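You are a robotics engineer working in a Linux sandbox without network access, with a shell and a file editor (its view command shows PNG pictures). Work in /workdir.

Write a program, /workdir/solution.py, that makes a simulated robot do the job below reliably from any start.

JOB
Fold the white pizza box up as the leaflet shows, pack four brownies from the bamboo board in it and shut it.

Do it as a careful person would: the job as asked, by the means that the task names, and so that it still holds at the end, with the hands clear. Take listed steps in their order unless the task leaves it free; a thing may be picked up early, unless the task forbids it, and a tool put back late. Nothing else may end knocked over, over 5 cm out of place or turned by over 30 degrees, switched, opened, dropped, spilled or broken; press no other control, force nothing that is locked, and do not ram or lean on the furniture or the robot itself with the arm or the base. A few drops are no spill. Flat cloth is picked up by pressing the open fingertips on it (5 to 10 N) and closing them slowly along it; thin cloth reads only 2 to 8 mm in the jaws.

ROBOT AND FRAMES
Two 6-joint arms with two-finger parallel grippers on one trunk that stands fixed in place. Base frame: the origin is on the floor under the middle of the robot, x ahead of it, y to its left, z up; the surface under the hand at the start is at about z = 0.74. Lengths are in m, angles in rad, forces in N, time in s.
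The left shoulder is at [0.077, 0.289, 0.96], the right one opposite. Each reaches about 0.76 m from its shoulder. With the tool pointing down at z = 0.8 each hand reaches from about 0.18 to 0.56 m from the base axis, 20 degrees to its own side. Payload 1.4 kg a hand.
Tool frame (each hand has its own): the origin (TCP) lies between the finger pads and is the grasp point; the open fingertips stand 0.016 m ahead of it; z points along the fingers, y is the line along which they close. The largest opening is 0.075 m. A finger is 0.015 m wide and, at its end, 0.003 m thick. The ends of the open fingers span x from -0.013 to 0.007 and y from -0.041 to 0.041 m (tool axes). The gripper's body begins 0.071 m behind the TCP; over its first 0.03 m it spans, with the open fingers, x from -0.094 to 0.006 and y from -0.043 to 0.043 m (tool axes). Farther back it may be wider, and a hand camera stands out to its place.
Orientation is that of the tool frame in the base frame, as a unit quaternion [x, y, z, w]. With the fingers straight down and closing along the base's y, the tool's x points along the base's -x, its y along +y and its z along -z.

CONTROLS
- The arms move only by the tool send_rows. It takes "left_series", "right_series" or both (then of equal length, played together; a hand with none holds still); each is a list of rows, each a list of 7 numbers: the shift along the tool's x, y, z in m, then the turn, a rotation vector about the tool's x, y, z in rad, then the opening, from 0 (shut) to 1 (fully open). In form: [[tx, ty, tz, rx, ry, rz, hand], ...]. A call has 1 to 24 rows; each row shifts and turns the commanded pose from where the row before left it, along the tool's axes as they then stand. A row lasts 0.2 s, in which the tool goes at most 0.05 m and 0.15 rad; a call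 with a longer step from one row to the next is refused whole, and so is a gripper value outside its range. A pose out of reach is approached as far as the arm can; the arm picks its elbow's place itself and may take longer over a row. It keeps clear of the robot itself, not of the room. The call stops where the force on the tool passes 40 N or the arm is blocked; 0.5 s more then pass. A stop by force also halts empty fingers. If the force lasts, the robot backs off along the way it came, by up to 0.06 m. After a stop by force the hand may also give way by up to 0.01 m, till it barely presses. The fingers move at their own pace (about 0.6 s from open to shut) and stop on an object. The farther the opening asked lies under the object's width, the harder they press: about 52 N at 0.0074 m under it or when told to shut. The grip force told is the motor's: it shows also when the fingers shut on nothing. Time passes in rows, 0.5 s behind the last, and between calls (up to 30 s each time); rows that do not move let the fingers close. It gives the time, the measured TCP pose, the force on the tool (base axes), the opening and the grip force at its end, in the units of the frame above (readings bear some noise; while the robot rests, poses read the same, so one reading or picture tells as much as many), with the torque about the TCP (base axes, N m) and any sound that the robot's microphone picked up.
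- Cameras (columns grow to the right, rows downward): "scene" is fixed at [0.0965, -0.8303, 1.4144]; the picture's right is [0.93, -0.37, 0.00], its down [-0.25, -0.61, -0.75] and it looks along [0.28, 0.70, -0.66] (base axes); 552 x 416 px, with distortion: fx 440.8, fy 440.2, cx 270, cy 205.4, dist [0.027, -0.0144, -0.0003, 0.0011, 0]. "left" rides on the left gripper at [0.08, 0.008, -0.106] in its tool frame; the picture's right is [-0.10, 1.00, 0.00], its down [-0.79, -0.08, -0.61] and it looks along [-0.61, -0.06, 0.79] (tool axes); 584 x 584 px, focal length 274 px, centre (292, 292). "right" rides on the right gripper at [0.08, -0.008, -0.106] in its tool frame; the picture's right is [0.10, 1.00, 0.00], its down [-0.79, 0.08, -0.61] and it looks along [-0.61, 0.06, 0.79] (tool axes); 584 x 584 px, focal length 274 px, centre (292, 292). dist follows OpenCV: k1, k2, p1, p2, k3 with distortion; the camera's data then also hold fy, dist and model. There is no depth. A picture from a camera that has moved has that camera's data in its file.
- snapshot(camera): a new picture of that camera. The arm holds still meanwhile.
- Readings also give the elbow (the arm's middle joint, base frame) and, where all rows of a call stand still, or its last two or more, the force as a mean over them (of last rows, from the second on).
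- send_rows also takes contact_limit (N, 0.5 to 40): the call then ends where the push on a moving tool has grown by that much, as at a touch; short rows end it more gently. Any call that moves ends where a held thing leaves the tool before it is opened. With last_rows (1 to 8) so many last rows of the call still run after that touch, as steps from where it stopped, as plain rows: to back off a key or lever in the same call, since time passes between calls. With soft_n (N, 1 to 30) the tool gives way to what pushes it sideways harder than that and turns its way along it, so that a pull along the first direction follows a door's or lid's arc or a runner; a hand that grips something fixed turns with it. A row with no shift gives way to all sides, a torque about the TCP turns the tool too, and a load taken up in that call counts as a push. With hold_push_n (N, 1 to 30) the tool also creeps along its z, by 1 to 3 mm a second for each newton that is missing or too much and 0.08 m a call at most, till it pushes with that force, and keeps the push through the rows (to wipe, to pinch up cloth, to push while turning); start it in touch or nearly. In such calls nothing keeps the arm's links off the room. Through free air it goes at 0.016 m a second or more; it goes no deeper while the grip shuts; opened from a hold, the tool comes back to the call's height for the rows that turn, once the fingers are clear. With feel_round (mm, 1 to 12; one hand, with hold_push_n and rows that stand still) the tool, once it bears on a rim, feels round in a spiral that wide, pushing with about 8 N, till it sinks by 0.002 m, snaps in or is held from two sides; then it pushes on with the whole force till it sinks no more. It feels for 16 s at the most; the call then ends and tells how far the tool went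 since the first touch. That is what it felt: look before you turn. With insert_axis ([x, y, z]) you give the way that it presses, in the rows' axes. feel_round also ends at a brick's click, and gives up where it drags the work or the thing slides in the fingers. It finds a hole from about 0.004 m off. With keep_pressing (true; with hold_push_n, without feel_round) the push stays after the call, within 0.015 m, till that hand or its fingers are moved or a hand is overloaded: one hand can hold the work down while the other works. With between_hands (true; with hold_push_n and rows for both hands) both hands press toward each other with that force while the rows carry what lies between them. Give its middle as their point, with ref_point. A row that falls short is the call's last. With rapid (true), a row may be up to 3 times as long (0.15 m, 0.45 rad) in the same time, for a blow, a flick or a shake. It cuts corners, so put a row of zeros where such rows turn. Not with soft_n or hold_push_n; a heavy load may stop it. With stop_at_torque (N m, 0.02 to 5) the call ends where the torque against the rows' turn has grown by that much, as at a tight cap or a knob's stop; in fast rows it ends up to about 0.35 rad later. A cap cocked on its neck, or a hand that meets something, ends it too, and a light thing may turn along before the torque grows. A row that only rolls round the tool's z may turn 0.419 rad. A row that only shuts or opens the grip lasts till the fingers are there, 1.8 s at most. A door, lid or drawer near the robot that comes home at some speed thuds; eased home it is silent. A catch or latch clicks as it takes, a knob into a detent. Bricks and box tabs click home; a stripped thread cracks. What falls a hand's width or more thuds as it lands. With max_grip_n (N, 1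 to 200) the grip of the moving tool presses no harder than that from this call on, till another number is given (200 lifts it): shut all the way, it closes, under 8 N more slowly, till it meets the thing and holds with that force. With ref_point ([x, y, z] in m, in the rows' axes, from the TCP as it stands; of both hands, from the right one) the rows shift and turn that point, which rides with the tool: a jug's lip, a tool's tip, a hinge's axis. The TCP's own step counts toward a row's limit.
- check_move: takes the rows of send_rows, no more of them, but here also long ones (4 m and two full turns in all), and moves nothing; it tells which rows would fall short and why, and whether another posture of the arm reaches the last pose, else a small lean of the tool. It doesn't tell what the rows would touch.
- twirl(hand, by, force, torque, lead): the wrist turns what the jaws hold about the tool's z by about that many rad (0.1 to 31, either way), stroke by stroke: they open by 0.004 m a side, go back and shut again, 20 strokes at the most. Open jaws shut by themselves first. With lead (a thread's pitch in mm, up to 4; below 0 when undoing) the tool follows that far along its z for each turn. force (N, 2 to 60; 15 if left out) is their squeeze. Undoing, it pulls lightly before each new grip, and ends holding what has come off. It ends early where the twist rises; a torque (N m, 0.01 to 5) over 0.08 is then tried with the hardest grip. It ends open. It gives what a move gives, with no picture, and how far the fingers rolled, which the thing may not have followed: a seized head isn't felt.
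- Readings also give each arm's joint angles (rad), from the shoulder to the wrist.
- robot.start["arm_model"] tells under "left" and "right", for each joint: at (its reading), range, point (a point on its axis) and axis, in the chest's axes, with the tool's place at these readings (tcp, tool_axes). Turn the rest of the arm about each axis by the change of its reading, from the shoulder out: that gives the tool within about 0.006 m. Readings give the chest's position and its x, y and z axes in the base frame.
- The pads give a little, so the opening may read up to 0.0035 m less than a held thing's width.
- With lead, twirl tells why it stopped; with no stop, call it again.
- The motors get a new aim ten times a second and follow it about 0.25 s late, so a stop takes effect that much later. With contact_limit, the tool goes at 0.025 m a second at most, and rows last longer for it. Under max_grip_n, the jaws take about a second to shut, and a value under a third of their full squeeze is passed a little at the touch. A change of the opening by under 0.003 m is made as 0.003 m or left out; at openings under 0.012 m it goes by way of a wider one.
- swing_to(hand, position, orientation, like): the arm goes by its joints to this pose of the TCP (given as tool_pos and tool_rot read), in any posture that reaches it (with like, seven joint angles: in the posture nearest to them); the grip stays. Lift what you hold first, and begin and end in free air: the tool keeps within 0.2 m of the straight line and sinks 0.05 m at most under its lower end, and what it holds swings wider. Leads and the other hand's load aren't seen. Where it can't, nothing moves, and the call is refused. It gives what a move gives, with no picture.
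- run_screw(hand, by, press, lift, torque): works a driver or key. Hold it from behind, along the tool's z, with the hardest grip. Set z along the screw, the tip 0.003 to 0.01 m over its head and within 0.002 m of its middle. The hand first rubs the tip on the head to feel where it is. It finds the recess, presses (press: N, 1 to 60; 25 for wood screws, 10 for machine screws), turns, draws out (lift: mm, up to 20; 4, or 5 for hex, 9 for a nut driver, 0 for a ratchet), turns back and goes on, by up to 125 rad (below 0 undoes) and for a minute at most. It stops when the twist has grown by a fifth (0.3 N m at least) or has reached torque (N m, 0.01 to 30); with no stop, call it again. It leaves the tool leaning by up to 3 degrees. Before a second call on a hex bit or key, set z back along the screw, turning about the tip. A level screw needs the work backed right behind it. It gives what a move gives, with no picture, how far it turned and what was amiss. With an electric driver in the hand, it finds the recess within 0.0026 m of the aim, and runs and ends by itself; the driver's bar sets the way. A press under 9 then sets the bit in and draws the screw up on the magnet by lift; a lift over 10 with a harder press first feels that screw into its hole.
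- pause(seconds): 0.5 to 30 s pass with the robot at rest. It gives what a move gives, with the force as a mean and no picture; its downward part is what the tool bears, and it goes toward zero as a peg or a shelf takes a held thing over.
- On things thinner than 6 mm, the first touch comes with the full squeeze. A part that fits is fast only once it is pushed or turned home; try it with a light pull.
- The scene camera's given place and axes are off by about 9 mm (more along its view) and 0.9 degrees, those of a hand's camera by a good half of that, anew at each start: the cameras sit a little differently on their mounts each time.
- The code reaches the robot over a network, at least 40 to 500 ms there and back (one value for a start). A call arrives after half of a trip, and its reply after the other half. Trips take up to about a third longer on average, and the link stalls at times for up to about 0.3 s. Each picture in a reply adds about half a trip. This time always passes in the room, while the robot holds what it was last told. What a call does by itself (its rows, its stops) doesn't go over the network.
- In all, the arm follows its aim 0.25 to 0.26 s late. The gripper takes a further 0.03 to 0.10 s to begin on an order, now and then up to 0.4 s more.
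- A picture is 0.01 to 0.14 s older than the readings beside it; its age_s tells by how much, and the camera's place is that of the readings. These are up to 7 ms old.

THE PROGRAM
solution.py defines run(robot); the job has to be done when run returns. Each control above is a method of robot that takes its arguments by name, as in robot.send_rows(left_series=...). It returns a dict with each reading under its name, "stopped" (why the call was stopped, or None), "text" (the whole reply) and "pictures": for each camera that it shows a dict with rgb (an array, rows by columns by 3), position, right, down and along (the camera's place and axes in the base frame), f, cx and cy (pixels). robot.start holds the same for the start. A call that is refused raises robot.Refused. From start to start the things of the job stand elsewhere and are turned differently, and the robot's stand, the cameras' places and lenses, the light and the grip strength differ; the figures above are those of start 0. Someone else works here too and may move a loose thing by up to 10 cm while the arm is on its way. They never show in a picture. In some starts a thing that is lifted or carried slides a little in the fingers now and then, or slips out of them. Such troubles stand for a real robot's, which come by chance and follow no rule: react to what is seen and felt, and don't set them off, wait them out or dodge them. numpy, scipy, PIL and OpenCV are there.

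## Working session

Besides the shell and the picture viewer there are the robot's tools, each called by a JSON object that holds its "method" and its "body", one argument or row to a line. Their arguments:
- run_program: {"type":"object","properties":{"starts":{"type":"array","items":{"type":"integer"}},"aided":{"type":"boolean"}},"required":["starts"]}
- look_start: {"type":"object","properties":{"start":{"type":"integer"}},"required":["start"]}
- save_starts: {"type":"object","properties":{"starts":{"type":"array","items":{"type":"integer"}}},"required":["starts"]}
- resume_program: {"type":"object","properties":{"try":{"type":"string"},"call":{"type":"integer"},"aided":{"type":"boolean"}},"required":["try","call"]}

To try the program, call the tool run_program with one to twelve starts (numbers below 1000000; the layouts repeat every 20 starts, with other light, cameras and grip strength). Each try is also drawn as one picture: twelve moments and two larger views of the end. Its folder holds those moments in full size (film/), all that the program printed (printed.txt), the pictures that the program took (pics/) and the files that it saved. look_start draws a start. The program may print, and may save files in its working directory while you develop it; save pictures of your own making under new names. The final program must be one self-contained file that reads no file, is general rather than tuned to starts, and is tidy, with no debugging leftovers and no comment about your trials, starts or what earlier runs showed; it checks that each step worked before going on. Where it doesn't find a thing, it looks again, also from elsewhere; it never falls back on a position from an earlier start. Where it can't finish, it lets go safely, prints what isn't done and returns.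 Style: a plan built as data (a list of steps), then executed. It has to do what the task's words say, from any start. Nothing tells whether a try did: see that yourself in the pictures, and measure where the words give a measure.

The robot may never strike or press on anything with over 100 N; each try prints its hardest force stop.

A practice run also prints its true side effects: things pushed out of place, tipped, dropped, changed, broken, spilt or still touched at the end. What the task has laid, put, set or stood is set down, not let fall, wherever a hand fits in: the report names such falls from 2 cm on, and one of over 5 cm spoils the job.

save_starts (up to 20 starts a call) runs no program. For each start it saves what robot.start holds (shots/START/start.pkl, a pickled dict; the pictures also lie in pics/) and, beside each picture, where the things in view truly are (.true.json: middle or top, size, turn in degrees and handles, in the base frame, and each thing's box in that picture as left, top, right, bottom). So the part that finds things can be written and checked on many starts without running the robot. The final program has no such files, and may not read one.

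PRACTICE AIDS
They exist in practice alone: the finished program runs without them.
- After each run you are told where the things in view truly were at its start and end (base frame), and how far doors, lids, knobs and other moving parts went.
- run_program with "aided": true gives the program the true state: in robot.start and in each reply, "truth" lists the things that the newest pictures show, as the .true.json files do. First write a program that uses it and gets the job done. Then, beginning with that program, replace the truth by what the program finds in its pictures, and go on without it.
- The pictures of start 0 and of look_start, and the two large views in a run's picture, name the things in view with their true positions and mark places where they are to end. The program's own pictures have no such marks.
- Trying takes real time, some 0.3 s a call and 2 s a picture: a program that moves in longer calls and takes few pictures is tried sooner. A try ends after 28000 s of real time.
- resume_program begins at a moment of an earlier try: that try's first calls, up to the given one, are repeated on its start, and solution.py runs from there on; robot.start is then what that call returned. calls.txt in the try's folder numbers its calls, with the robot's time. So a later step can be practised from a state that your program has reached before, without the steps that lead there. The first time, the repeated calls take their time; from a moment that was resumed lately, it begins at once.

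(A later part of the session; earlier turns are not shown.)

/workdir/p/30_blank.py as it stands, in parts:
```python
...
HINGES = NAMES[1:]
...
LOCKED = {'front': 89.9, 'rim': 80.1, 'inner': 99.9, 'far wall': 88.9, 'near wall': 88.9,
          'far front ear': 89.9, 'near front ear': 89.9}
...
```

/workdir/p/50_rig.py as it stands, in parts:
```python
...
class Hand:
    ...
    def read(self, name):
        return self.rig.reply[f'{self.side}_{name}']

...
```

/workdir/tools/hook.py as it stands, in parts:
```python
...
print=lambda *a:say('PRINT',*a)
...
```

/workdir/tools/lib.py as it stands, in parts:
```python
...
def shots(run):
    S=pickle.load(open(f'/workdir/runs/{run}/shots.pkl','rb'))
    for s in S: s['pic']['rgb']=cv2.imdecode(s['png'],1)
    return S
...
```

```bash
cd /workdir; cat p/85_lid.py p/90_pack.py p/95_shut.py p/99_plan.py; cat tools/hook.py tools/extra.py
```

```text
# ---------------------------------------------------------------- the lid

THIRD_PLACE = (380, -140)
BEHIND_LID = (att(-50, -30, 15), vec(0, -360, 215))


def crease_wing(rig, name):
    centre(rig, SECOND_PLACE)
    raise_flap(rig, name)
    fold_over(rig, name, 80)


def crease_flap(rig):
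    centre(rig, SECOND_PLACE)
    raise_flap(rig, 'flap')


def raise_lid(rig):
    """The left hand tips the box so that the right one gets under the lid, which it then lifts with the back wall."""
    left, right, axes, point = rig.left, rig.right, att(-105, 75, 45), vec(7, 0, 16)

    def under(back, lid, out=1):
        place = rig.place('lid', (0, -288), out, {'back': back, 'lid': lid})
        return right.aim(axes, vec(0, place[1], max(place[2], 35)), point)

    if rig.folds['back'] > 20:
        return
    slide(rig, SECOND_PLACE, 65)
    hold_front(rig, THIRD_PLACE)
    beyond = right.aim(att(-80, 70, 15), vec(0, -365, 120))
    right.travel(beyond, opening=0, max_grip_n=10)
    left.go(*[front_grip(left, tilt) for tilt in (5, 10, 15)], turn=3)
    right.go(right.aim(att(-100, 70, 35), vec(0, -345, 40)), right.aim(axes, vec(0, -310, 35)),
             right.aim(axes, vec(0, -283, 35)), stride=15)
    left.go(*[front_grip(left, tilt) for tilt in (10, 5, 0)], front_grip(left, 0, 0, 4), turn=3)
    right.go(*[under(*folds) for folds in between((5, 5), (45, 13), 5) + between((45, 13), (82, 16), 5)], stride=15)
    right.go(*[under(*folds) for folds in between((82, 16), (40, 6), 5)], under(28, 0, 25), stride=20)
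    right.go(right.aim(att(-100, 70, 35), vec(0, -325, 60)), beyond)
    right.travel(right.aim(*BEHIND_LID))
    release_front(left)
    rig.folds.update(back=30, lid=0)
    park(rig, 'right')
    hover(left, CARRY, vec(0, 30, 110), pairs(span('back', 0, 48), span('lid', 0, 8)))
    if rig.folds['back'] < 20:
        raise Setback('the lid did not come up')


# ---------------------------------------------------------------- brownies

CARRY = att(-90, -90, 32)
SIDE, THICKNESS, BOARD = 50, 20, 12
TOP = 46.8                  # how wide a brownie's top shows
SLOTS = [vec(32, -18), vec(-32, -18), vec(32, 42), vec(-32, 42)]
# Base-frame places from which the left hand searches the board and the table around it.
LOOKOUTS = [(385, 90, 900), (385, 200, 900), (470, 120, 900), (310, 120, 900), (385, 0, 900)]


def brownie_tops(view):
    """Mask of what is reddish brown, without the much darker side faces."""
    red, green, blue = np.moveaxis(cv2.GaussianBlur(view.rgb, (0, 0), 1.3), -1, 0)
    redness = np.log(red + 20) - 1.5 * np.log(green + 20) + 0.5 * np.log(blue + 20)
    square = np.ones((5, 5))
    brown = cv2.morphologyEx((redness > np.median(redness) + 0.09).astype(np.uint8), cv2.MORPH_OPEN, square)
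    nearby = cv2.dilate(cv2.medianBlur(red * brown, 5), np.ones((41, 41)))
    tops = cv2.morphologyEx(brown * (red > 0.45 * nearby) * (view.clear > 0.5), cv2.MORPH_CLOSE, np.ones((3, 3)))
    return cv2.morphologyEx(tops, cv2.MORPH_OPEN, square)


def brownies_in(view, camera, levels):
    """Pose in the box frame of the bottom of each brownie in a view; its size tells on which level it lies."""
    eye, found = camera[:3, 3], []
    for contour in cv2.findContours(brownie_tops(view), cv2.RETR_EXTERNAL, cv2.CHAIN_APPROX_NONE)[0]:
        rays, fits = view.rays(contour[:, 0].astype(float)) @ camera[:3, :3].T, []
        if len(rays) < 60 or rays[:, 2].max() > -0.2:
            continue
        for level in levels:
            outline = (eye[:2] + rays[:, :2] * (level + THICKNESS - eye[2]) / rays[:, 2:]).astype(np.float32)
            middle, sides, yaw = cv2.minAreaRect(outline)
            if min(sides) > TOP - 11 and max(sides) < TOP + 25 and cv2.contourArea(outline) > 0.7 * np.prod(sides):
                axes = rz(yaw)[:2, :2]
                away = np.clip((middle - eye[:2]) @ axes / SIDE, -1, 1)         # the far edges are the sure ones
                middle = middle + axes @ (away * (np.array(sides) - TOP) / 2)
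                misfit = abs(sides[np.abs(away).argmin()] - TOP)
                fits.append((misfit, frame(rz((yaw + 45) % 90 - 45), (*middle, level))))
        if fits:
            found.append(min(fits, key=lambda fit: fit[0])[1])
    return found


def in_box(pose):
    return np.abs(pose[:2, 3]).max() < 80


def packed_brownies(rig):
    """Looks into the box."""
    hover(rig.left, CARRY, vec(0, 10, 105), opening=68)
    return [pose for pose in brownies_in(*rig.left.sight(), [CARD]) if in_box(pose)]


def next_brownie(rig):
    """The nearest brownie outside the box."""
    hand = rig.left
    for place in LOOKOUTS:
        hand.travel(frame(CARRY, place), opening=68, max_grip_n=200)
        found = [pose for pose in brownies_in(*hand.sight(), [BOARD]) if not in_box(pose) and pose[1, 3] > 95]
        if found:
            return min(found, key=lambda pose: pose[1, 3])
    raise Setback('no further brownie was found')


def astride(hand, brownie, height):
    """The jaws on both sides of a brownie, or so much higher."""
    return hand.aim(brownie[:3, :3] @ CARRY, apply(brownie, (0, -3, 5 + height)))


def pick_up(hand, brownie):
    levels = [CARD] if in_box(brownie) else [BOARD, 0]
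    for _ in range(4):
        hand.travel(astride(hand, brownie, 62), opening=66, max_grip_n=200)
        found = brownies_in(*hand.sight(), levels)
        if not found:
            raise Setback('the brownie was lost from sight')
        before, brownie = brownie, min(found, key=lambda pose: np.linalg.norm(pose[:2, 3] - brownie[:2, 3]))
        if np.linalg.norm(before[:2, 3] - brownie[:2, 3]) < 20:
            break
    hand.settle(brownie[:3, :3] @ CARRY, apply(brownie, (0, -3, 29)), tolerance=2, opening=62, stride=20)
    hand.shift(-24 * UP, stride=10)
    hand.grip(SIDE - 5, 3)
    if hand.width > SIDE + 5 or hand.read('grip_force') < 0.8:
        raise Setback('the brownie is not between the fingers')
    return brownie


def set_down(hand, brownie, slot):
    """Carries a gripped brownie to a slot; it passes just above the front wall."""
    goal, clear = frame(np.eye(3), (*slot, CARD)), 25 if in_box(brownie) else 66
    hand.rig.carrying = True
    hand.go(astride(hand, brownie, 12), stride=8)
    way = [] if in_box(brownie) else [astride(hand, frame(np.eye(3), (slot[0], 125, 0)), clear)]
    hand.go(astride(hand, brownie, clear - brownie[2, 3]), *way, astride(hand, goal, clear - CARD), stride=25)
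    hand.settle(CARRY, vec(slot[0], slot[1] - 3, CARD + 30), tolerance=2, stride=15)
    hand.shift(-26 * UP, stride=8)
    hand.rig.carrying = False
    hand.grip(hand.width + 8)
    hand.go(hand.aim(CARRY, vec(slot[0], slot[1] + 25, 85)), stride=20)


def pack(rig, count):
    """Sees to it that so many brownies lie in the box, each in a slot."""
    for _ in range(count + 2):
        packed = packed_brownies(rig)
        gaps = np.array([[np.abs(pose[:2, 3] - slot).max() for slot in SLOTS] for pose in packed]).reshape(-1, 4)
        if len(packed) == 4 or len(packed) >= count and gaps.min(1).max() < 8:
            return
        free = np.flatnonzero((gaps >= 8).all(0))
        if len(packed) and gaps.min(1).max() >= 8:
            stray = gaps.min(1).argmax()
            brownie, slot = packed[stray], free[gaps[stray, free].argmin()]
        else:
            brownie, slot = next_brownie(rig), free[0]
        set_down(rig.left, pick_up(rig.left, brownie), SLOTS[slot])
    raise Setback('the brownies do not lie in their places')


# ---------------------------------------------------------------- shutting the box

POKING = att(0, -90, 50)
LID_DOUBTS = [pairs(span('back', 0, 92), span('lid', 0, 92)), span('flap', 0, 92)]
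BRACING = (att(0, 90, 41), vec(0, -93.5, 32), pad(-1, 64))


def leaning(tilt):
    """Attitude of the left hand over the lid; it leans outward for the sake of its wrist."""
    return att(0, -90, tilt) @ ry(-22)


def hold_rim(rig):
    hand = rig.left
    hover(hand, POKING, vec(0, 115, 100), opening=0)
    hand.go(hand.aim(POKING, vec(0, 87, 62)), hand.aim(POKING, vec(0, 87, 54)), stride=8)
    hand.go(hand.aim(POKING, vec(0, 87, 53), TIP, -20 * UP), stride=4)


def swing_lid_over(rig):
    """One finger of the right hand pushes the lid over from behind; the other comes to brace the back wall."""
    hand, rest = rig.right, rig.folds['lid']

    def behind(back, lid, along, tilt, width, out=1.5):
        folds, azimuth = {'back': back, 'lid': max(lid, rest)}, np.interp(tilt, (42, 55), (90, 70))
        return hand.aim(att(azimuth - 90, azimuth, tilt), rig.place('lid', (0, -140 - along), out, folds),
                        pad(1, width + 3), spring(max(lid - rest, 0), along) * rig.normal('lid', folds))

    way = [(rig.folds['back'], rest, 140, 55, 0), (90, 15, 110, 55, 0), (90, 22, 75, 55, 30), (90, 32, 55, 52, 64),
           (90, 48, 52, 46, 64), (90, 62, 50, 41, 64)]
    hand.travel(hand.aim(*BEHIND_LID), hand.aim(att(-30, 60, 35), vec(0, -340, 85)), opening=0, max_grip_n=200)
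    hand.go(behind(*way[0], 30))
    hand.go(behind(*way[0]), stride=10)
    for start, end in zip(way, way[1:]):
        stages = between(start, end, 4)
        hand.go(*[behind(*stage) for stage in stages], opening=[stage[4] for stage in stages], stride=10, turn=4)
    rig.folds.update(back=90, lid=59)


def tuck_flap(rig):
    """One finger of the left hand lowers the lid while the other bends the flap in behind the front wall."""
    left, right, lever, width = rig.left, rig.right, 22, 36

    def astride_edge(lid, flap, height=0):
        folds = {'lid': lid, 'flap': flap}
        place = rig.place('flap', (0, -313.4 - lever), 0.5, folds)
        below = (place - rig.place('lid', (0, -313.4), 0.5, folds)) @ rig.normal('lid', folds)
        return leaning(np.degrees(np.arcsin(below / width)) + lid - 90), place + height * UP, pad(1, width)

    left.go(left.aim(POKING, vec(0, 87, 53)), left.aim(POKING, vec(0, 92, 60)), stride=5)
    left.go(left.aim(POKING, vec(0, 135, 80)), left.aim(POKING, vec(0, 125, 135)), stride=15)
    must_look(left, pairs(span('lid', 40, 76, 2), span('flap', 24, 68)), moved=4)
    if rig.folds['back'] + rig.folds['lid'] < 135:
        raise Setback('the lid did not come over')
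    start, leads = (rig.folds['lid'], rig.folds['flap']), {left: np.zeros(3), right: np.zeros(3)}
    left.go(left.aim(POKING, vec(0, 120, 165)), left.aim(*astride_edge(*start, 22)), opening=width - 3)
    left.go(left.aim(*astride_edge(*start)), stride=8)
    for lid, flap in between(start, (71, 75), 3) + between((71, 75), (73, 106), 3) + between((73, 106), (80, 106), 3):
        folds = {'lid': lid, 'flap': flap}
        push = max(flap - start[1], 0) * 2.6 / lever * rig.normal('flap', folds) + 2 * rig.normal('lid', folds)
        goals = {left: (*astride_edge(lid, flap), push), right: (*BRACING, vec(0, -push[1], -2))}
        rig.send({hand: hand.rows([hand.aim(axes, place + leads[hand], point, force)], None, 5, 3)
                  for hand, (axes, place, point, force) in goals.items()})
        for hand, (_, place, point, _) in goals.items():
            leads[hand] = np.clip(leads[hand] + (0, 0.6, 0.6) * (place - hand.where(point)), -10, 10)
        peek(rig)


def press_lid(rig):
    """The finger on the lid presses it home while the other lets the flap go."""
    left, right, lead = rig.left, rig.right, 0

    def spot(lid):
        return rig.place('lid', (0, -279), 0.5, {'lid': lid})

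    def on_lid(lid, tilt, width, height=0, force=2.5):
        return left.aim(leaning(tilt), spot(lid) + height * UP, pad(-1, width + 3), -force * UP)

    rig.send({left: left.rows([on_lid(82, 20, 37), on_lid(83, 8, 43), on_lid(84, -5, 50)], [37, 43, 50], 5, 4),
              right: right.rows([right.aim(*BRACING, vec(0, 3, -2))], None, 4)})
    peek(rig)
    for lid in (88, 90.5, 90.5, 90.5):
        left.go(on_lid(lid, -8, 50, lead), stride=4)
        lead = np.clip(lead + 0.7 * (spot(lid) - left.where(pad(-1, 53)))[2], -12, 3)
        peek(rig)
    left.go(on_lid(90, -8, 50, 5, 0), stride=4)
    left.go(on_lid(90, 10, 50, 60, 0))
    right.shift((0, -10, 5))
    right.shift(-100 * BRACING[0][:, 2])
    park(rig, 'right')
    rig.folds.update(lid=90, flap=90)


def lid_is_shut(rig):
    hover(rig.left, CARRY, vec(0, 105, 135), *LID_DOUBTS, opening=OPEN)
    return rig.folds['back'] > 82 and rig.folds['back'] + rig.folds['lid'] > 175 and rig.folds['flap'] > 35


def shut(rig):
    if not lid_is_shut(rig):
        centre(rig, THIRD_PLACE, 25)
        hold_rim(rig)
        swing_lid_over(rig)
        tuck_flap(rig)
        press_lid(rig)
        if not lid_is_shut(rig):
            raise Setback('the lid has not stayed shut')
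    park(rig, 'left', 'right')
# ---------------------------------------------------------------- the plan

PLAN = [
    ('find the blank', survey),
    ('raise the near side wall', raise_wall, 'near wall'),
    ('raise the far side wall', raise_wall, 'far wall'),
    *[(f'fold the {ear} in', fold_ear, ear) for ear in EARS],
    ('crease the rim', curl_inner_wall),
    ('raise the front wall', raise_front),
    ('roll the inner wall over the ears and seat its tabs', lock_front),
    ('fold the far wing in', crease_wing, 'far wing'),
    ('fold the near wing in', crease_wing, 'near wing'),
    ('fold the flap in', crease_flap),
    ('raise the back wall and the lid', raise_lid),
    *[(f'pack brownie {count}', pack, count) for count in (1, 2, 3, 4)],
    ('shut the lid', shut),
]
ATTEMPTS = 4
# Hands, attitudes and base-frame places from which the box is searched after a setback.
OVERVIEWS = [('left', CARRY, (380, -60, 900)), ('right', att(0, 0, 20), (400, -200, 920)),
             ('left', att(0, 0, 20), (420, -60, 920))]


def let_go(rig):
    """Sets down what is carried, frees both hands and parks them."""
    with suppress(Setback, rig.robot.Refused):
        if rig.carrying and rig.left.read('grip_force') > 1:
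            rig.left.shift((5 - rig.left.where()[2]) * UP, stride=8, contact_limit=8)
    rig.carrying = False
    for hand in rig.hands:
        with suppress(Setback, rig.robot.Refused):
            if hand.where()[2] < 140:
                ease_off(hand, 0)
                hand.grip(min(hand.width + 12, OPEN))
                hand.shift(40 * UP - 50 * hand.pose[:3, 2], stride=15)
        with suppress(Setback, rig.robot.Refused):
            hand.stopped = True
            park(rig, hand.side)


def take_stock(rig):
    """Finds the box anew, with the folds that may have sprung back."""
    doubts = []
    if rig.folds['front'] == LOCKED['front']:
        doubts = LID_DOUBTS
    elif rig.folds['inner'] > 30:
        doubts = [span('far wall', 48, 88), span('near wall', 48, 88),
                  pairs(span('front', 0, 90, 5), FLAPS['inner wall'].doubt(30, 180)[::2])]
    for side, axes, place in OVERVIEWS:
        hand = getattr(rig, side)
        with suppress(Setback, rig.robot.Refused):
            hand.travel(frame(axes, place), opening=OPEN, max_grip_n=200)
            seen = hand.look(*doubts, moved=20)
            park(rig, side)
            if seen:
                return


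def carry_out(rig, purpose, step, *details):
    """Does one step of the plan, starting it afresh after a setback; tells whether it is done."""
    for attempt in range(ATTEMPTS):
        try:
            if attempt:
                take_stock(rig)
            step(rig, *details)
            return True
        except (Setback, rig.robot.Refused) as trouble:
            print(f'Could not {purpose}: {trouble}.')
            let_go(rig)
    return False


def run(robot):
    rig = Rig(robot)
    for number, step in enumerate(PLAN):
        if not carry_out(rig, *step):
            print('Not done:', '; '.join(purpose for purpose, *_ in PLAN[number:]))
            return
    print('The box is folded, packed and shut.')
import pickle as _pk, sys as _sys, base64 as _b64, traceback as _tb
_KEY={'far wall':'left side','near wall':'right side','far front ear':'left front ear','near front ear':'right front ear','far back ear':'left back ear','near back ear':'right back ear','front':'front wall','rim':'wall top','inner':'inner wall','back':'back wall','lid':'lid','far wing':'left lid wing','near wing':'right lid wing','flap':'lid flap'}
_SH=dict(zip(_KEY,'F N Ff Nf Fb Nb fr rim in bk lid Fw Nw flap'.split()))
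class _D: log=[]; n=0; ang=dict.fromkeys(_KEY,0.); shown={}; truth=[]; box=None; shots=[]; states={}; data=[]; step=''; t=0; gauge=None
def say(*a): _D.log.append(' '.join(map(str,a))); open('log.txt','w').write('\n'.join(_D.log)+'\n')
print=lambda *a:say('PRINT',*a)
def fmt(v,d=0): return '('+','.join(f'{k:.{d}f}' for k in v).replace('-0,','0,')+')'
def _news():
    now={_SH[k]:f'{v:.0f}'.replace('-0','0') for k,v in _D.ang.items()}
    if _D.box: b=_D.box; now['box']=f"{fmt(np.array(b['centre'][:2])*1000)}{(b['yaw']+360)%360-180:.0f}"+(f"t{b['tilt']}" if b['tilt'] else '')
    out=' '.join(f'{k}={v}' for k,v in now.items() if v!=_D.shown.get(k,'0')); _D.shown.update(now); return out
def _caller():
    f=_sys._getframe(2); own=('play','roll','pinned','go','grip','shift','travel','settle','send','land','look','must_look','hover','_send','_look','_obs','<listcomp>','ease_off','servo')
    first=None
    while f and f.f_code.co_name in own:
        if f.f_code.co_name in('travel','settle','land','grip','ease_off','servo'): first=f.f_code.co_name
        f=f.f_back
    return (first+':' if first else '')+f.f_code.co_name[:9]
class _Robot:
    def __init__(s,r): s.r=r; s.start=r.start; s.Refused=r.Refused; s.note(r.start)
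    def note(s,r):
        _D.truth=r.get('truth') or []; th={t['name'].replace('white pizza box ',''):t for t in _D.truth}; _D.t=r.get('time',_D.t)
        _D.ang.update({k:th[v]['now'] for k,v in _KEY.items() if v in th}); _D.box=th.get('white pizza box',_D.box); _D.live={k for k,v in _KEY.items() if v in th}; return r
    def __getattr__(s,k):
        def f(**kw):
            r=s.note(getattr(s.r,k)(**kw)); _D.n+=1
            x=[l for l in r['text'].split('\n') if not l.startswith(('left_','right_','chest','time','left joints','right joints','stops so'))]
            if x and k=='send_rows': say('   !',' / '.join(x)[:200])
            return r
        return f
_aim0=Hand.aim
def _aim(s,axes,place,point=TIP,push=(0,0,0)): s._pt=point; s._pl=np.array(place,float); s._ax=axes; return _aim0(s,axes,place,point,push)
Hand.aim=_aim
_send0=Rig.send
def _send(g,rows,**kw):
    c=_caller()
    try: _send0(g,rows,**kw)
    finally:
        for h in rows:
            p=h.where(getattr(h,'_pt',TIP)); _D.data.append((_D.step,c,h.side,h.commanded,h.read_pose,h.joints,h.read('ft_force'),h.read('torque')))
            if (not c.startswith(('travel','land','ease_off','settle')) or VERBOSE or c.startswith('travel') and np.linalg.norm(h.force)>6):
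                e=f"e{fmt(p-h._pl)} r{fmt(np.degrees(rotvec(h.pose[:3,:3]@h._ax.T)))}" if hasattr(h,'_pl') else ''
                say(f"{_D.n} {c} {h.side[0].upper()}{fmt(p)} {e} F{fmt(h.force)} w{h.width:.0f} g{h.read('grip_force'):.0f} |",_news())
Rig.send=_send
_snap0=Hand.snap
def _snap(s):
    r=_snap0(s); _D.cur=dict(n=_D.n,step=_D.step,cam=s.side,png=cv2.imencode('.png',r[0]['rgb'])[1],pic={k:v for k,v in r[0].items() if k!='rgb'},last={k:v for k,v in s.rig.reply.items() if k not in('pictures','truth')},truth=_D.truth,ang=dict(_D.ang),live=_D.live,box=_D.box)
    _D.shots.append(_D.cur); return r
Hand.snap=_snap
_obs0=World.observe
def _obs(w,side,camera_at,view,doubts=()):
    before=w.state[:3].copy(); f0=dict(w.folds)
    if not _D.step.startswith('survey'): _D.cur.update(state=w.state.copy(),cov=w.covariance[:3,:3].copy(),folds=f0,doubts=doubts)
    m=_obs0(w,side,camera_at,view,doubts); bad=''
    if not _D.step.startswith('survey'):
        _D.cur.update(after=w.state[:3].copy(),est=dict(w.folds))
        if _D.truth: bad=' '.join(f'{_SH[k]}~{w.folds[k]:.0f}/{_D.ang[k]:.0f}' for k in _KEY if abs(w.folds[k]-_D.ang[k])>3 and k in _D.live)
        else: bad=' '.join(f'{_SH[k]}~{w.folds[k]:.0f}' for k in _KEY if abs(w.folds[k]-f0[k])>2.5)
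        say(f'{_D.n} look {side[0].upper()}',f'{m.found:.0f}/{m.sought:.0f} s{m.surprise:.0f}' if m else 'FAILED','d'+fmt(w.state[:3]-before),'sd'+fmt(np.sqrt(np.diag(w.covariance)[:3]),1),bad,'|',_news())
        if TRUE_FOLDS: _true(w)
    elif not m or m.found<0.85*m.sought or m.surprise>15: say('survey',side,f'{m.found:.0f}/{m.sought:.0f} s{m.surprise:.0f}' if m else 'FAILED')
    return m
World.observe=_obs
def _true(w):
    w.folds.update({k:max(v,0) for k,v in _D.ang.items()})
    if w.folds['rim']>72 and w.folds['front']>85: w.folds.update(LOCKED)
def _keep(g): return _b64.b64encode(_pk.dumps(dict(model=g._model,state=g.world.state.tolist(),cov=g.world.covariance.tolist(),folds={k:float(v) for k,v in g.world.folds.items()},hands=[(h.commanded.tolist(),float(h.opening)) for h in g.hands],reads=[h.read_pose.tolist() for h in g.hands],ang=_D.ang,memo=getattr(g,'memo',None)))).decode()
def peek(rig,*cams):
    for c in cams or ('scene',): rig.robot.snapshot(camera=c)
    say('   ',_news())
    if TRUE_FOLDS: _true(rig.world)
def _begin(robot):
    r=_Robot(robot); S=None
    if STATE:
        now=r.pause(seconds=0.5)
        S=min((_pk.loads(_b64.b64decode(k)) for k in STATE),key=lambda S:sum(np.abs(np.array(c)[:3,3]-np.array(now[h+'_tool_pos'])*1000).sum() for h,c in zip(('left','right'),S.get('reads') or [c for c,o in S['hands']])))
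        r.start={**now,'arm_model':S['model']}
    g=Rig(r); g._model=r.start['arm_model']
    if S:
        g.world.state=np.array(S['state']); g.world.covariance=np.array(S['cov']); g.world.folds=S['folds']; _D.ang={**S['ang'],**{k:_D.ang[k] for k in _D.live}}
        for h,(c,o) in zip(g.hands,S['hands']): h.commanded=np.array(c); h.opening=o
        if S['memo'] is not None: g.memo=S['memo']
    return g
def _mark(g,name):
    _D.step=name; _D.states[_D.n]=_keep(g); say('==',name,f'@{_D.n} t{_D.t:.0f}')
def _end(g):
    _mark(g,'end'); peek(g); _D.states['n']=_D.n
    for k in ('states','shots','data'): _pk.dump(getattr(_D,k),open(k+'.pkl','wb'))
def run(robot):
    g=_begin(robot)
    try:
        for step in STEPS:
            _mark(g,' '.join(map(str,(step[0].__name__,*step[1:]))))
            if not carry_out(g,step[0].__name__,*step): break
    except Setback as e: say('SETBACK',e)
    except Exception: say(_tb.format_exc()[-700:])
    _end(g)
STATE=None; TRUE_FOLDS=False; VERBOSE=False

ALL=[(survey,),(raise_wall,'near wall'),(raise_wall,'far wall'),*[(fold_ear,e) for e in EARS],(curl_inner_wall,),(raise_front,),(lock_front,),(crease_wing,'far wing'),(crease_wing,'near wing'),(crease_flap,),(raise_lid,),*[(pack,n) for n in (1,2,3,4)],(shut,)]
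def FROM(a,b=None):
    N=[' '.join(map(str,(s[0].__name__,*s[1:]))) for s in ALL]; i=[k for k,n in enumerate(N) if n.startswith(a)][0]
    return ALL[i:[k for k,n in enumerate(N) if n.startswith(b)][-1]+1 if b else None]
```

```bash
cd /workdir; cat tools/replay.py tools/lib.py tools/dry.py; cat tmp/t9.py; ls runs | tail -20; cat lg
```

```text
exec(open('/workdir/tools/lib.py').read())
def redo(s,doubts=None,folds=None):
    w=World(); w.state=s['state'].copy(); w.fix_arms(); w.covariance[:3,:3]=s['cov']; w.folds={**s['folds'],**(folds or {})}
    h=s['cam']; q=joints_of(s['last'],h); M=inverse(pose_of(s['last'],h))@camera_pose(s['pic'])
    load=np.r_[s['last'][h+'_ft_force'],A(s['last'][h+'_torque'])*1000]; load=load*np.clip(np.linalg.norm(load[:3])/3-1,0,1)
    cam=lambda e:ARMS[h].true_pose(q,e,load)@nudged(frame(np.eye(3),APEX),e[11:])@frame(np.eye(3),-APEX)@M
    view=see(w,h,s['pic'],s['last'])[0]; m=w.observe(h,cam,view,s['doubts'] if doubts is None else doubts)
    return w,view,m
def diff(w,s,lim=3): return ' '.join(f'{k}~{w.folds[k]:.0f}/{s["ang"][k]:.0f}' for k in HINGES if abs(w.folds[k]-s['ang'][k])>lim and not (k in('rim','inner') and w.folds[k]==LOCKED[k]))
def shot(run,n): return [s for s in shots(run) if s['n']==n][0]
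import os,sys,glob,pickle,time; os.chdir('/workdir')
for _f in sorted(glob.glob('/workdir/p/*.py')): exec(compile(open(_f).read(),_f,'exec'))
from PIL import Image
from scipy.spatial.transform import Rotation as Rot
np.set_printoptions(precision=2,suppress=True,linewidth=200); A=np.array
def fmt(v,d=0): return '('+','.join(f'{k:.{d}f}' for k in v)+')'
def start(k): return pickle.load(open(f'/workdir/shots/{k}/start.pkl','rb'))
_s=start(0); ARMS={h:Arm(_s['arm_model'][h],frame(A(_s['chest axes']).T,A(_s['chest position'])*1000)) for h in ('left','right')}
def pose_of(last,h): return frame(Rot.from_quat(last[h+'_tool_rot']).as_matrix(),A(last[h+'_tool_pos'])*1000)
def joints_of(last,h): return ARMS[h].solve(pose_of(last,h),A(last[h+'_joint angles'])[JOINTS])[0]
def shots(run):
    S=pickle.load(open(f'/workdir/runs/{run}/shots.pkl','rb'))
    for s in S: s['pic']['rgb']=cv2.imdecode(s['png'],1)
    return S
def overlay(view,m,k=1):
    im=view.rgb.astype(np.uint8).copy(); im[view.clear<0.5]=im[view.clear<0.5]//2+A([0,0,70],np.uint8); im=cv2.resize(im,None,fx=k,fy=k)
    if m is None or not m.sought: return im
    o=Outline(m.folds,m.camera[:3,3]); px=view.project(o,m.camera[None],slice(None))[0][0]
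    for j in np.flatnonzero(m.weights>0): cv2.circle(im,tuple(np.rint((px[j]+.5)*k-.5).astype(int).tolist()),1,(0,200,0) if m.hits[j] else (255,0,0),-1)
    return im
def sheet(ims,cols,scale=1):
    ims=[cv2.resize(i,None,fx=scale,fy=scale,interpolation=cv2.INTER_AREA) for i in ims]; H=max(i.shape[0] for i in ims); W=max(i.shape[1] for i in ims)
    o=np.zeros((H*-(-len(ims)//cols),W*cols,3),np.uint8)
    for n,i in enumerate(ims): o[n//cols*H:n//cols*H+i.shape[0],n%cols*W:n%cols*W+i.shape[1]]=i
    Image.fromarray(o).save('/workdir/tmp/a.png')
def see(w,h,pic,last):
    q=joints_of(last,h); M=inverse(pose_of(last,h))@camera_pose(pic); cam=lambda e:ARMS[h].true_pose(q,e)@nudged(M,e[11:])
    sp=np.vstack([ARMS[k].spheres(joints_of(last,k),ARMS[k].true_pose(joints_of(last,k),w.errors(k)),last[k+'_width']*1000) for k in ARMS])
    sp[:,:3]=apply(inverse(cam(w.errors(h))),sp[:,:3]); return View(pic,sp),cam,M
exec(open('/workdir/tools/lib.py').read())
def gap(a,b):
    d=np.linalg.norm(a[:,None,:3]-b[None,:,:3],axis=2)-a[:,None,3]-b[None,:,3]; i=np.unravel_index(d.argmin(),d.shape); return d[i],i
def panel_gap(sp,poses,names):
    out={}
    for n in names:
        p=apply(inverse(poses[n]),sp[:,:3]); c=A(PANELS[n][3]); nm=(np.roll(c,-1,0)-c)[:,::-1]*(1,-1)*_handed(c); nm=nm/np.linalg.norm(nm,axis=1)[:,None]
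        o=np.maximum((p[:,:2]@nm.T-(c*nm).sum(1)).max(1),0); out[n]=(np.hypot(o,p[:,2]-1.4)-1.4-sp[:,3])
    return out
class Fake:
    def __init__(s,k=0):
        s.start={k:v for k,v in start(k).items() if k!='pictures'}; s.P={h:pose_of(s.start,h) for h in ARMS}; s.q={h:joints_of(s.start,h) for h in ARMS}; s.w={h:75. for h in ARMS}; s.worst={}; s.n=0; s.trace=[]; s.sp={}
        for h in ARMS: s.upd(h)
    def upd(s,h):
        s.q[h],m=ARMS[h].solve(s.P[h],s.q[h]); s.sp[h]=ARMS[h].spheres(s.q[h],s.P[h],s.w[h]); return m
    def note(s,k,v,x=''):
        if v<s.worst.get(k,(1e9,))[0]: s.worst[k]=(round(float(v)),s.who,x)
    def reply(s):
        r={'text':'','stopped':None}
        for h in ARMS:
            q=np.zeros(7); q[JOINTS]=s.q[h]; r.update({h+'_tool_pos':s.P[h][:3,3]/1000,h+'_tool_rot':Rot.from_matrix(s.P[h][:3,:3]).as_quat(),h+'_joint angles':q,h+'_width':s.w[h]/1000,h+'_ft_force':np.zeros(3),h+'_torque':np.zeros(3),h+'_grip_force':0})
        return r
    def send_rows(s,left_series=None,right_series=None,**kw):
        f=sys._getframe(1)
        while f.f_code.co_name in('send','go','travel','grip','shift','play','roll','settle','<listcomp>'): f=f.f_back
        s.who=f'{f.f_code.co_name}:{f.f_lineno}'; s.n+=1
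        for i in range(len(left_series or right_series)):
            for h,S in (('left',left_series),('right',right_series)):
                if S is None: continue
                r=A(S[i]); assert np.linalg.norm(r[:3])<=0.05 and np.linalg.norm(r[3:6])<=0.15,(s.who,r)
                s.P[h]=s.P[h]@frame(rotation(r[3:6]),r[:3]*1000); s.w[h]=r[6]*75; m=s.upd(h); sp=s.sp[h]
                s.note('joint '+h[0],np.degrees(m),fmt(np.degrees(s.q[h]))); big=sp[sp[:,3]>16]; s.note('table '+h[0],(big[:,2]-big[:,3]-740).min())
                k=sp[:39]; s.note('platform '+h[0],(np.hypot(np.maximum(k[:,0]-180,0),np.maximum(k[:,2]-890,0))-k[:,3]).min())
                k=sp; s.note('leaflet '+h[0],(620+0.3*(k[:,2]-740)-k[:,0]-k[:,3]).min())
            g,i=gap(s.sp['left'],s.sp['right']); s.note('arms',g,(int(i[0]),int(i[1]))); s.trace.append((s.who,{h:s.P[h] for h in ARMS},dict(s.w),dict(s.sp)))
        return s.reply()
    def pause(s,seconds): return s.reply()
class _M: found=sought=100; seen=lambda s,n:100
Hand.look=lambda s,*a,**k:_M()
Arm.command=lambda s,p,e,f:p
Arm.true_pose=lambda s,q,e,l=0:s.forward(q)[0]
Bearing.land=lambda s,st,f:s.hand.go(s.hand.aim(*st))
Bearing.go=lambda s,sts,push,lead_in=(),**o:s.hand.go(*[s.hand.aim(*st) for st in sts],**{'stride':5,'turn':3,**o})
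def rig_at(x,y,yaw=0,**folds):
    g=Rig(Fake()); g.world.state[:3]=x,y,yaw; g.folds.update({k.replace('_',' '):v for k,v in folds.items()}); park(g,'left','right'); g.robot.worst={}; g.robot.trace=[]; return g
def trial(g,fn,*a,lim=15):
    g.robot.worst={}; g.robot.trace=[]
    try: fn(g,*a)
    except Setback as e: print('SETBACK',e)
    print(fn.__name__,*a,{k:v for k,v in g.robot.worst.items() if v[0]<lim or k=='arms'})
exec(open('tools/dry.py').read())
peek=lambda *a:None
for place in ((380,-140),(388,-148),(372,-132)):
    g=rig_at(*place,0,far_wing=86,near_wing=86,flap=54,far_back_ear=90,near_back_ear=90,back=28); g.folds.update(LOCKED); trial(g,shut,lim=25)
057_start8
058_start8
059_start8
060_start8
061_start8
062_start17
062_start4
063_start17
063_start4
064_start4
065_start4
066_start4
067_start4
068_start4
069_start21
069_start29
069_start37
069_start45
069_start52
069_start58
#!/bin/bash
# ./lg run [from-pattern] [exclude regex]
f=$(ls -d runs/$1* | tail -1)/log.txt
awk -v p="$2" 'p==""||$0~p{f=1} f' $f | grep -vE "${3:-^$}" | sed -E 's/ sd\([^)]*\)//; s/ +\| *$//; s/  +/ /g; s/-0([,)])/0\1/g; s/ r\(0,0,0\)//' | sed -E "s#; the commanded pose.*##; s#stopped in ##" | cut -c1-130
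```

```bash
cd /workdir; cat > tmp/e1.py <<'E'
exec(open('tools/replay.py').read())
for run in ['069_start21','069_start29','069_start37','069_start45','069_start52','069_start58']:
    print('##',run)
    for s in shots(run):
        if 'state' not in s: continue
        if s['step'].split()[0] in('raise_lid','shut','lock_front','raise_front') :
            est=s.get('est',{})
            d=' '.join(f'{k}~{est[k]:.0f}/{s["ang"][k]:.0f}' for k in HINGES if abs(est[k]-s['ang'][k])>4 and k in s['live'] and not (k in('rim','inner') and est[k]==LOCKED[k]))
            print(s['n'],s['step'][:9],s['cam'][0],len(s['doubts']),d[:110])
E
python3 tmp/e1.py | cut -c1-125
```

```text
## 069_start21
358 raise_fro r 0 
365 raise_fro l 1 rim~25/14 inner~63/72 far back ear~90/94
371 raise_fro l 1 rim~26/16 inner~64/72 far back ear~89/94
377 raise_fro l 1 rim~21/11 far back ear~89/94
386 lock_fron l 0 rim~19/11
393 lock_fron r 0 rim~17/11 inner~53/57
400 lock_fron l 0 rim~16/11 inner~53/57
415 lock_fron r 0 front~87/91 rim~60/53
432 lock_fron l 0 far back ear~87/92 near back ear~86/91
637 raise_lid l 0 
653 raise_lid l 1 
663 raise_lid l 2 lid~4/-1 flap~68/55 near wing~79/85
778 shut l 2 lid~15/-1 flap~10/55
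780 shut l 0 flap~12/55
793 shut l 1 far wing~83/88
830 shut l 2 back~94/89 lid~47/92 flap~17/88 far wing~79/88
840 shut l 2 back~7/89 lid~11/92 flap~20/88 far wing~79/88
843 shut l 2 back~12/89 lid~4/92 flap~0/88 far back ear~86/92 far wing~79/88
845 shut l 0 back~12/89 lid~4/92 flap~0/88 far back ear~86/92 far wing~79/88
855 shut l 2 back~15/89 lid~3/92 flap~0/88 far back ear~87/92 far wing~79/88
858 shut l 2 back~16/89 lid~0/92 flap~0/88 far back ear~86/92 far wing~79/88
860 shut l 0 back~16/89 lid~0/92 flap~0/88 far back ear~86/92 far wing~79/88 near back ear~85/92
870 shut l 2 back~11/89 lid~7/92 flap~4/88 far back ear~84/92 far wing~79/88
873 shut l 2 back~7/89 lid~11/92 flap~4/88 far back ear~84/92 far wing~79/88
875 shut l 0 back~7/89 lid~11/92 flap~4/88 far back ear~84/92 far wing~79/88 near back ear~85/92
## 069_start29
362 raise_fro l 0 rim~29/23 inner~59/66
369 raise_fro l 0 rim~29/23 inner~59/65 near back ear~85/90
372 raise_fro r 0 
379 raise_fro l 1 rim~29/23 far back ear~86/91
385 raise_fro l 1 rim~28/23 far back ear~86/91
391 raise_fro l 1 far back ear~85/91
400 lock_fron l 0 
407 lock_fron r 0 
414 lock_fron l 0 
429 lock_fron r 0 rim~60/56
446 lock_fron l 0 far back ear~86/91 near back ear~86/90
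638 raise_lid l 0 near wing~94/88
654 raise_lid l 1 near wing~94/88
911 shut l 2 lid~11/-0 flap~12/52 near wing~95/88
913 shut l 0 flap~11/52 near wing~95/88
928 shut l 1 far wing~74/87 near wing~95/88
965 shut l 2 flap~75/87 far wing~74/88 near wing~95/88
## 069_start37
339 raise_fro r 0 far back ear~86/90
346 raise_fro l 1 rim~23/6 inner~61/77 far back ear~84/92
352 raise_fro l 1 rim~25/6 inner~62/77 far back ear~86/92
358 raise_fro l 1 rim~17/4 inner~54/60 far back ear~86/92
367 lock_fron l 0 rim~15/4 inner~53/60
374 lock_fron r 0 rim~15/4 inner~53/61
381 lock_fron l 0 rim~13/4 inner~52/61
396 lock_fron r 0 rim~60/40 inner~120/128
412 lock_fron l 0 
588 raise_lid l 0 
604 raise_lid l 1 near wing~78/84
746 shut l 2 lid~14/-0 flap~0/53
748 shut l 0 flap~0/53
762 shut l 1 back~96/91 lid~37/42
776 shut l 2 lid~72/25 flap~74/53 near wing~78/84
779 shut l 2 lid~60/25 flap~88/53
782 shut l 0 lid~60/25 flap~88/53
788 shut l 0 lid~58/25 flap~88/53
791 shut l 0 lid~59/25 flap~90/53
804 shut l 1 lid~71/88 flap~36/44 far wing~81/88 near wing~82/87
841 shut l 2 lid~30/54 flap~93/10 far wing~81/88
851 shut l 2 lid~40/54 flap~93/10 far wing~81/88
854 shut l 2 lid~37/54 flap~93/10 far wing~81/88
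856 shut l 0 lid~40/54 flap~93/10 far wing~81/88
869 shut l 1 back~94/67 lid~35/60 flap~48/10 far back ear~92/118 far wing~79/85 near back ear~90/120
883 shut l 2 lid~61/56 flap~36/10 far wing~80/84
886 shut l 2 lid~70/56 flap~58/10 far wing~80/84
888 shut l 0 lid~72/56 flap~58/10
## 069_start45
353 raise_fro r 0 
359 raise_fro l 1 rim~23/10 inner~64/75
365 raise_fro l 1 rim~23/10 inner~64/75
371 raise_fro l 1 rim~18/7
380 lock_fron l 0 rim~17/7
387 lock_fron r 0 rim~14/7 inner~53/59
394 lock_fron l 0 rim~13/7 inner~52/59
409 lock_fron r 0 rim~60/36 inner~120/130 near front ear~95/90
426 lock_fron l 0 
625 raise_lid l 0 near wing~79/90
641 raise_lid l 1 near wing~82/90
## 069_start52
358 raise_fro r 0 
364 raise_fro l 1 rim~25/14 inner~61/71
370 raise_fro l 1 rim~26/14 inner~65/71
376 raise_fro l 1 rim~21/10 inner~61/56 far back ear~87/91
385 lock_fron l 0 front~47/52 rim~19/10
392 lock_fron r 0 rim~14/10
399 lock_fron l 0 
414 lock_fron r 0 front~82/91 rim~60/40 inner~120/128
431 lock_fron l 0 
618 raise_lid l 0 far back ear~80/89
634 raise_lid l 1 
815 shut l 2 lid~8/-1 flap~14/54
817 shut l 0 flap~12/54
831 shut l 1 
868 shut l 2 lid~56/51 flap~89/67
870 shut l 2 lid~44/51 flap~72/67
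880 shut l 2 flap~85/67 near back ear~93/89
883 shut l 2 lid~56/51 flap~88/67
885 shut l 0 flap~88/67 far wing~82/86
898 shut l 1 back~98/68 lid~32/60 far back ear~90/123 far wing~76/83 near back ear~89/121 near wing~88/84
912 shut l 2 lid~13/54
915 shut l 2 lid~17/54 flap~84/67
917 shut l 0 lid~16/54 flap~84/67
930 shut l 1 back~90/68 flap~84/67 far back ear~92/122 near back ear~92/122
944 shut l 2 
947 shut l 2 lid~24/54 flap~89/67
950 shut l 0 lid~21/54 flap~89/67
956 shut l 0 lid~19/53 flap~89/67
959 shut l 0 lid~19/53 flap~88/67
972 shut l 1 back~89/68 lid~40/60 far back ear~89/123 near back ear~90/123
## 069_start58
326 raise_fro r 0 far back ear~84/90
333 raise_fro l 1 rim~25/1 inner~56/79 far back ear~86/92
339 raise_fro l 1 rim~26/2 inner~59/79 far back ear~85/92
345 raise_fro l 1 rim~20/0 inner~51/62 far back ear~86/92
354 lock_fron l 0 rim~19/0 inner~50/62 far wall~53/48
361 lock_fron r 0 rim~18/0 inner~48/62
368 lock_fron l 0 rim~16/0 inner~48/62 far wall~89/54 near back ear~103/99
383 lock_fron r 0 front~90/136 rim~60/3 inner~120/87 far wall~89/15 far front ear~93/151 near wall~92/15 near front ear~95/15
416 lock_fron l 3 rim~42/3 inner~84/76 far wall~39/14 far front ear~92/59 near wall~58/14 near front ear~90/57 near back ear~
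420 lock_fron l 0 rim~42/3 inner~84/76 far wall~39/14 far front ear~92/59 near wall~58/14 near front ear~90/57 near back ear~
430 lock_fron l 3 rim~42/3 inner~84/76 far wall~39/14 far front ear~92/59 near wall~58/14 near front ear~90/57 near back ear~
433 lock_fron r 3 front~94/98 rim~28/3 inner~55/76 far wall~72/14 far front ear~91/59 near wall~50/14 near front ear~97/57 ne
437 lock_fron l 0 front~94/98 rim~28/3 inner~55/76 far wall~72/14 far front ear~91/59 near wall~50/14 near front ear~97/57 ne
447 lock_fron l 3 rim~42/3 inner~85/76 far wall~50/14 far front ear~91/59 near wall~49/14 near front ear~96/57 near back ear~
451 lock_fron l 0 rim~42/3 inner~85/76 far wall~48/14 far front ear~91/59 near wall~31/14 near front ear~96/57 near back ear~
458 lock_fron r 0 rim~39/3 far wall~37/14 near wall~89/1 near front ear~96/72 near back ear~104/98
465 lock_fron l 0 rim~39/3 far wall~90/14 near wall~90/7 near front ear~96/71 near back ear~104/98
```

```bash
cd /workdir; ./lg 069_start45 "== pack 1" | head -70
```

```text
== pack 1 @641 t1196
643 look L 114/127 s1 d(-2,-2,0) rim~80/76 in~100/103 Nw~82/90
650 pick_up L(-36,228,17) e(0,1,-24) F(-1,-1,1) w62 g0
651 grip:pick_up L(-36,228,16) e(0,0,-25) F(0,0,0) w46 g2
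 ! row 2 (left hand): the held thing left the tool
652 set_down L(-37,228,27) e(0,0,-2) F(1,0,-1) w46 g2
PRINT Could not pack: row 2 (left hand): the held thing left the tool
 ! row 2 (left hand): the force on the tool changed by as much as was asked
653 let_go L(-38,228,22) e(-2,0,-7) r(-1,0,0) F(0,0,0) w46 g2
 ! row 3 (left hand): the held thing left the tool
657 grip:let_go L(-38,228,27) e(0,0,0) F(2,-1,-1) w56 g0
658 let_go L(-41,253,108) e(-2,25,81) F(1,-1,-1) w56 g0
664 look L 167/183 s0 d(0,-1,0) rim~80/76 in~100/103 Nw~85/90 | bk=28
667 look L 112/124 s1 d(2,2,0) rim~80/76 in~100/103 Nw~86/90
674 pick_up L(-37,227,18) e(1,1,-23) F(-1,0,2) w62 g0
675 grip:pick_up L(-38,227,17) e(0,0,-24) F(-1,0,2) w45 g7
 ! row 1 (left hand): the held thing left the tool
676 set_down L(-38,227,18) e(0,0,-11) F(1,-1,-2) w43 g4
PRINT Could not pack: row 1 (left hand): the held thing left the tool
 ! row 2 (left hand): the force on the tool changed by as much as was asked
677 let_go L(-40,226,16) e(-2,0,-13) r(0,1,0) F(0,0,-2) w43 g4
680 grip:let_go L(-39,227,21) e(1,0,0) F(-1,0,0) w57 g0
681 let_go L(-40,251,103) e(0,25,82) F(-2,0,-1) w57 g0
687 look L 167/184 s0 d(-1,-2,0) rim~80/76 in~100/103 lid~11/-0 Nw~84/90 flap~59/54
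690 look L 108/124 s0 d(0,3,0) rim~80/76 in~100/103 Nw~84/90 flap~58/54
697 pick_up L(-37,228,17) e(1,1,-24) F(0,0,1) w62 g0
 ! row 1 (left hand): the held thing left the tool
699 grip:pick_up L(-37,227,17) e(0,0,-24) F(0,0,0) w44 g2
700 set_down L(-38,228,28) e(-1,1,-1) F(1,-1,-2) w44 g2
701 set_down L(29,-18,69) e(-3,3,-2) r(0,1,0) F(-3,5,-1) w44 g2
703 set_down L(31,-21,8) e(-1,0,-25) F(-2,2,1) w44 g2
704 grip:set_down L(31,-21,7) e(-1,0,-26) F(0,-1,0) w52 g0
705 set_down L(32,6,83) e(0,-1,-2) F(2,-3,0) w52 g0
708 look L 112/123 s3 d(2,-2,0) rim~80/76 in~100/103 Nw~85/90 flap~57/54
== pack 2 @709 t1348
711 look L 116/126 s1 d(0,0,0) rim~80/76 in~100/103 Nw~85/90
718 pick_up L(48,232,17) e(-1,0,-24) F(1,-1,0) w62 g0
719 grip:pick_up L(48,232,18) e(-1,0,-23) F(-2,0,2) w46 g2
 ! row 2 (left hand): the held thing left the tool
720 set_down L(48,232,28) e(-1,0,-1) F(-2,1,0) w45 g0
PRINT Could not pack: row 2 (left hand): the held thing left the tool
723 grip:let_go L(47,232,32) e(-1,0,-1) F(1,-1,-1) w57 g0
724 let_go L(43,257,115) e(-5,25,81) F(0,0,0) w57 g0
730 look L 168/183 s0 d(-1,-1,0) rim~80/76 in~100/103 lid~13/-0 Nw~86/90 flap~13/54
733 look L 117/122 s1 d(0,1,0) rim~80/76 in~100/103 Nw~86/90 flap~14/54
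740 pick_up L(48,232,18) e(0,0,-23) F(0,-1,1) w62 g0
741 grip:pick_up L(48,232,18) e(0,0,-23) F(-1,1,1) w44 g6
 ! row 1 (left hand): the held thing left the tool
742 set_down L(48,232,18) e(0,0,-11) F(0,-1,0) w44 g4
PRINT Could not pack: row 1 (left hand): the held thing left the tool
 ! row 2 (left hand): the force on the tool changed by as much as was asked
743 let_go L(47,231,14) e(-1,-1,-15) r(-1,0,0) F(-1,-1,0) w44 g3
746 grip:let_go L(46,232,18) e(0,1,-2) r(1,0,0) F(0,0,0) w56 g0
747 let_go L(43,256,101) e(-4,25,81) r(1,0,0) F(0,0,-1) w56 g0
753 look L 173/193 s0 d(-2,-2,0) rim~80/76 in~100/103 lid~16/-0 Nw~79/90 flap~7/54
756 look L 123/138 s1 d(1,3,0) rim~80/76 in~100/103 Nw~80/90 flap~7/54
763 pick_up L(47,231,18) e(0,0,-23) F(0,0,2) w62 g0
764 grip:pick_up L(47,231,18) e(0,0,-23) F(0,0,1) w47 g2
 ! row 2 (left hand): the held thing left the tool
765 set_down L(46,231,28) e(-1,0,-1) F(0,0,-1) w45 g3
PRINT Could not pack: row 2 (left hand): the held thing left the tool
 ! row 2 (left hand): the force on the tool changed by as much as was asked
766 let_go L(44,230,25) e(-3,-1,-4) F(1,0,-1) w45 g2
769 grip:let_go L(45,231,30) e(1,1,0) F(1,0,0) w57 g0
770 let_go L(41,255,113) e(-2,25,82) F(-1,1,-1) w57 g0
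776 look L 169/191 s0 d(-1,-2,0) rim~80/76 in~100/103 lid~11/-0 Nw~79/90 flap~0/54
779 look L 121/138 s0 d(1,2,0) rim~80/76 in~100/103 Nw~79/90 flap~0/54
786 pick_up L(45,234,18) e(-1,0,-23) F(0,0,1) w62 g0
787 grip:pick_up L(45,234,17) e(0,0,-24) F(2,-1,1) w47 g2
 ! row 1 (left hand): the held thing left the tool
```

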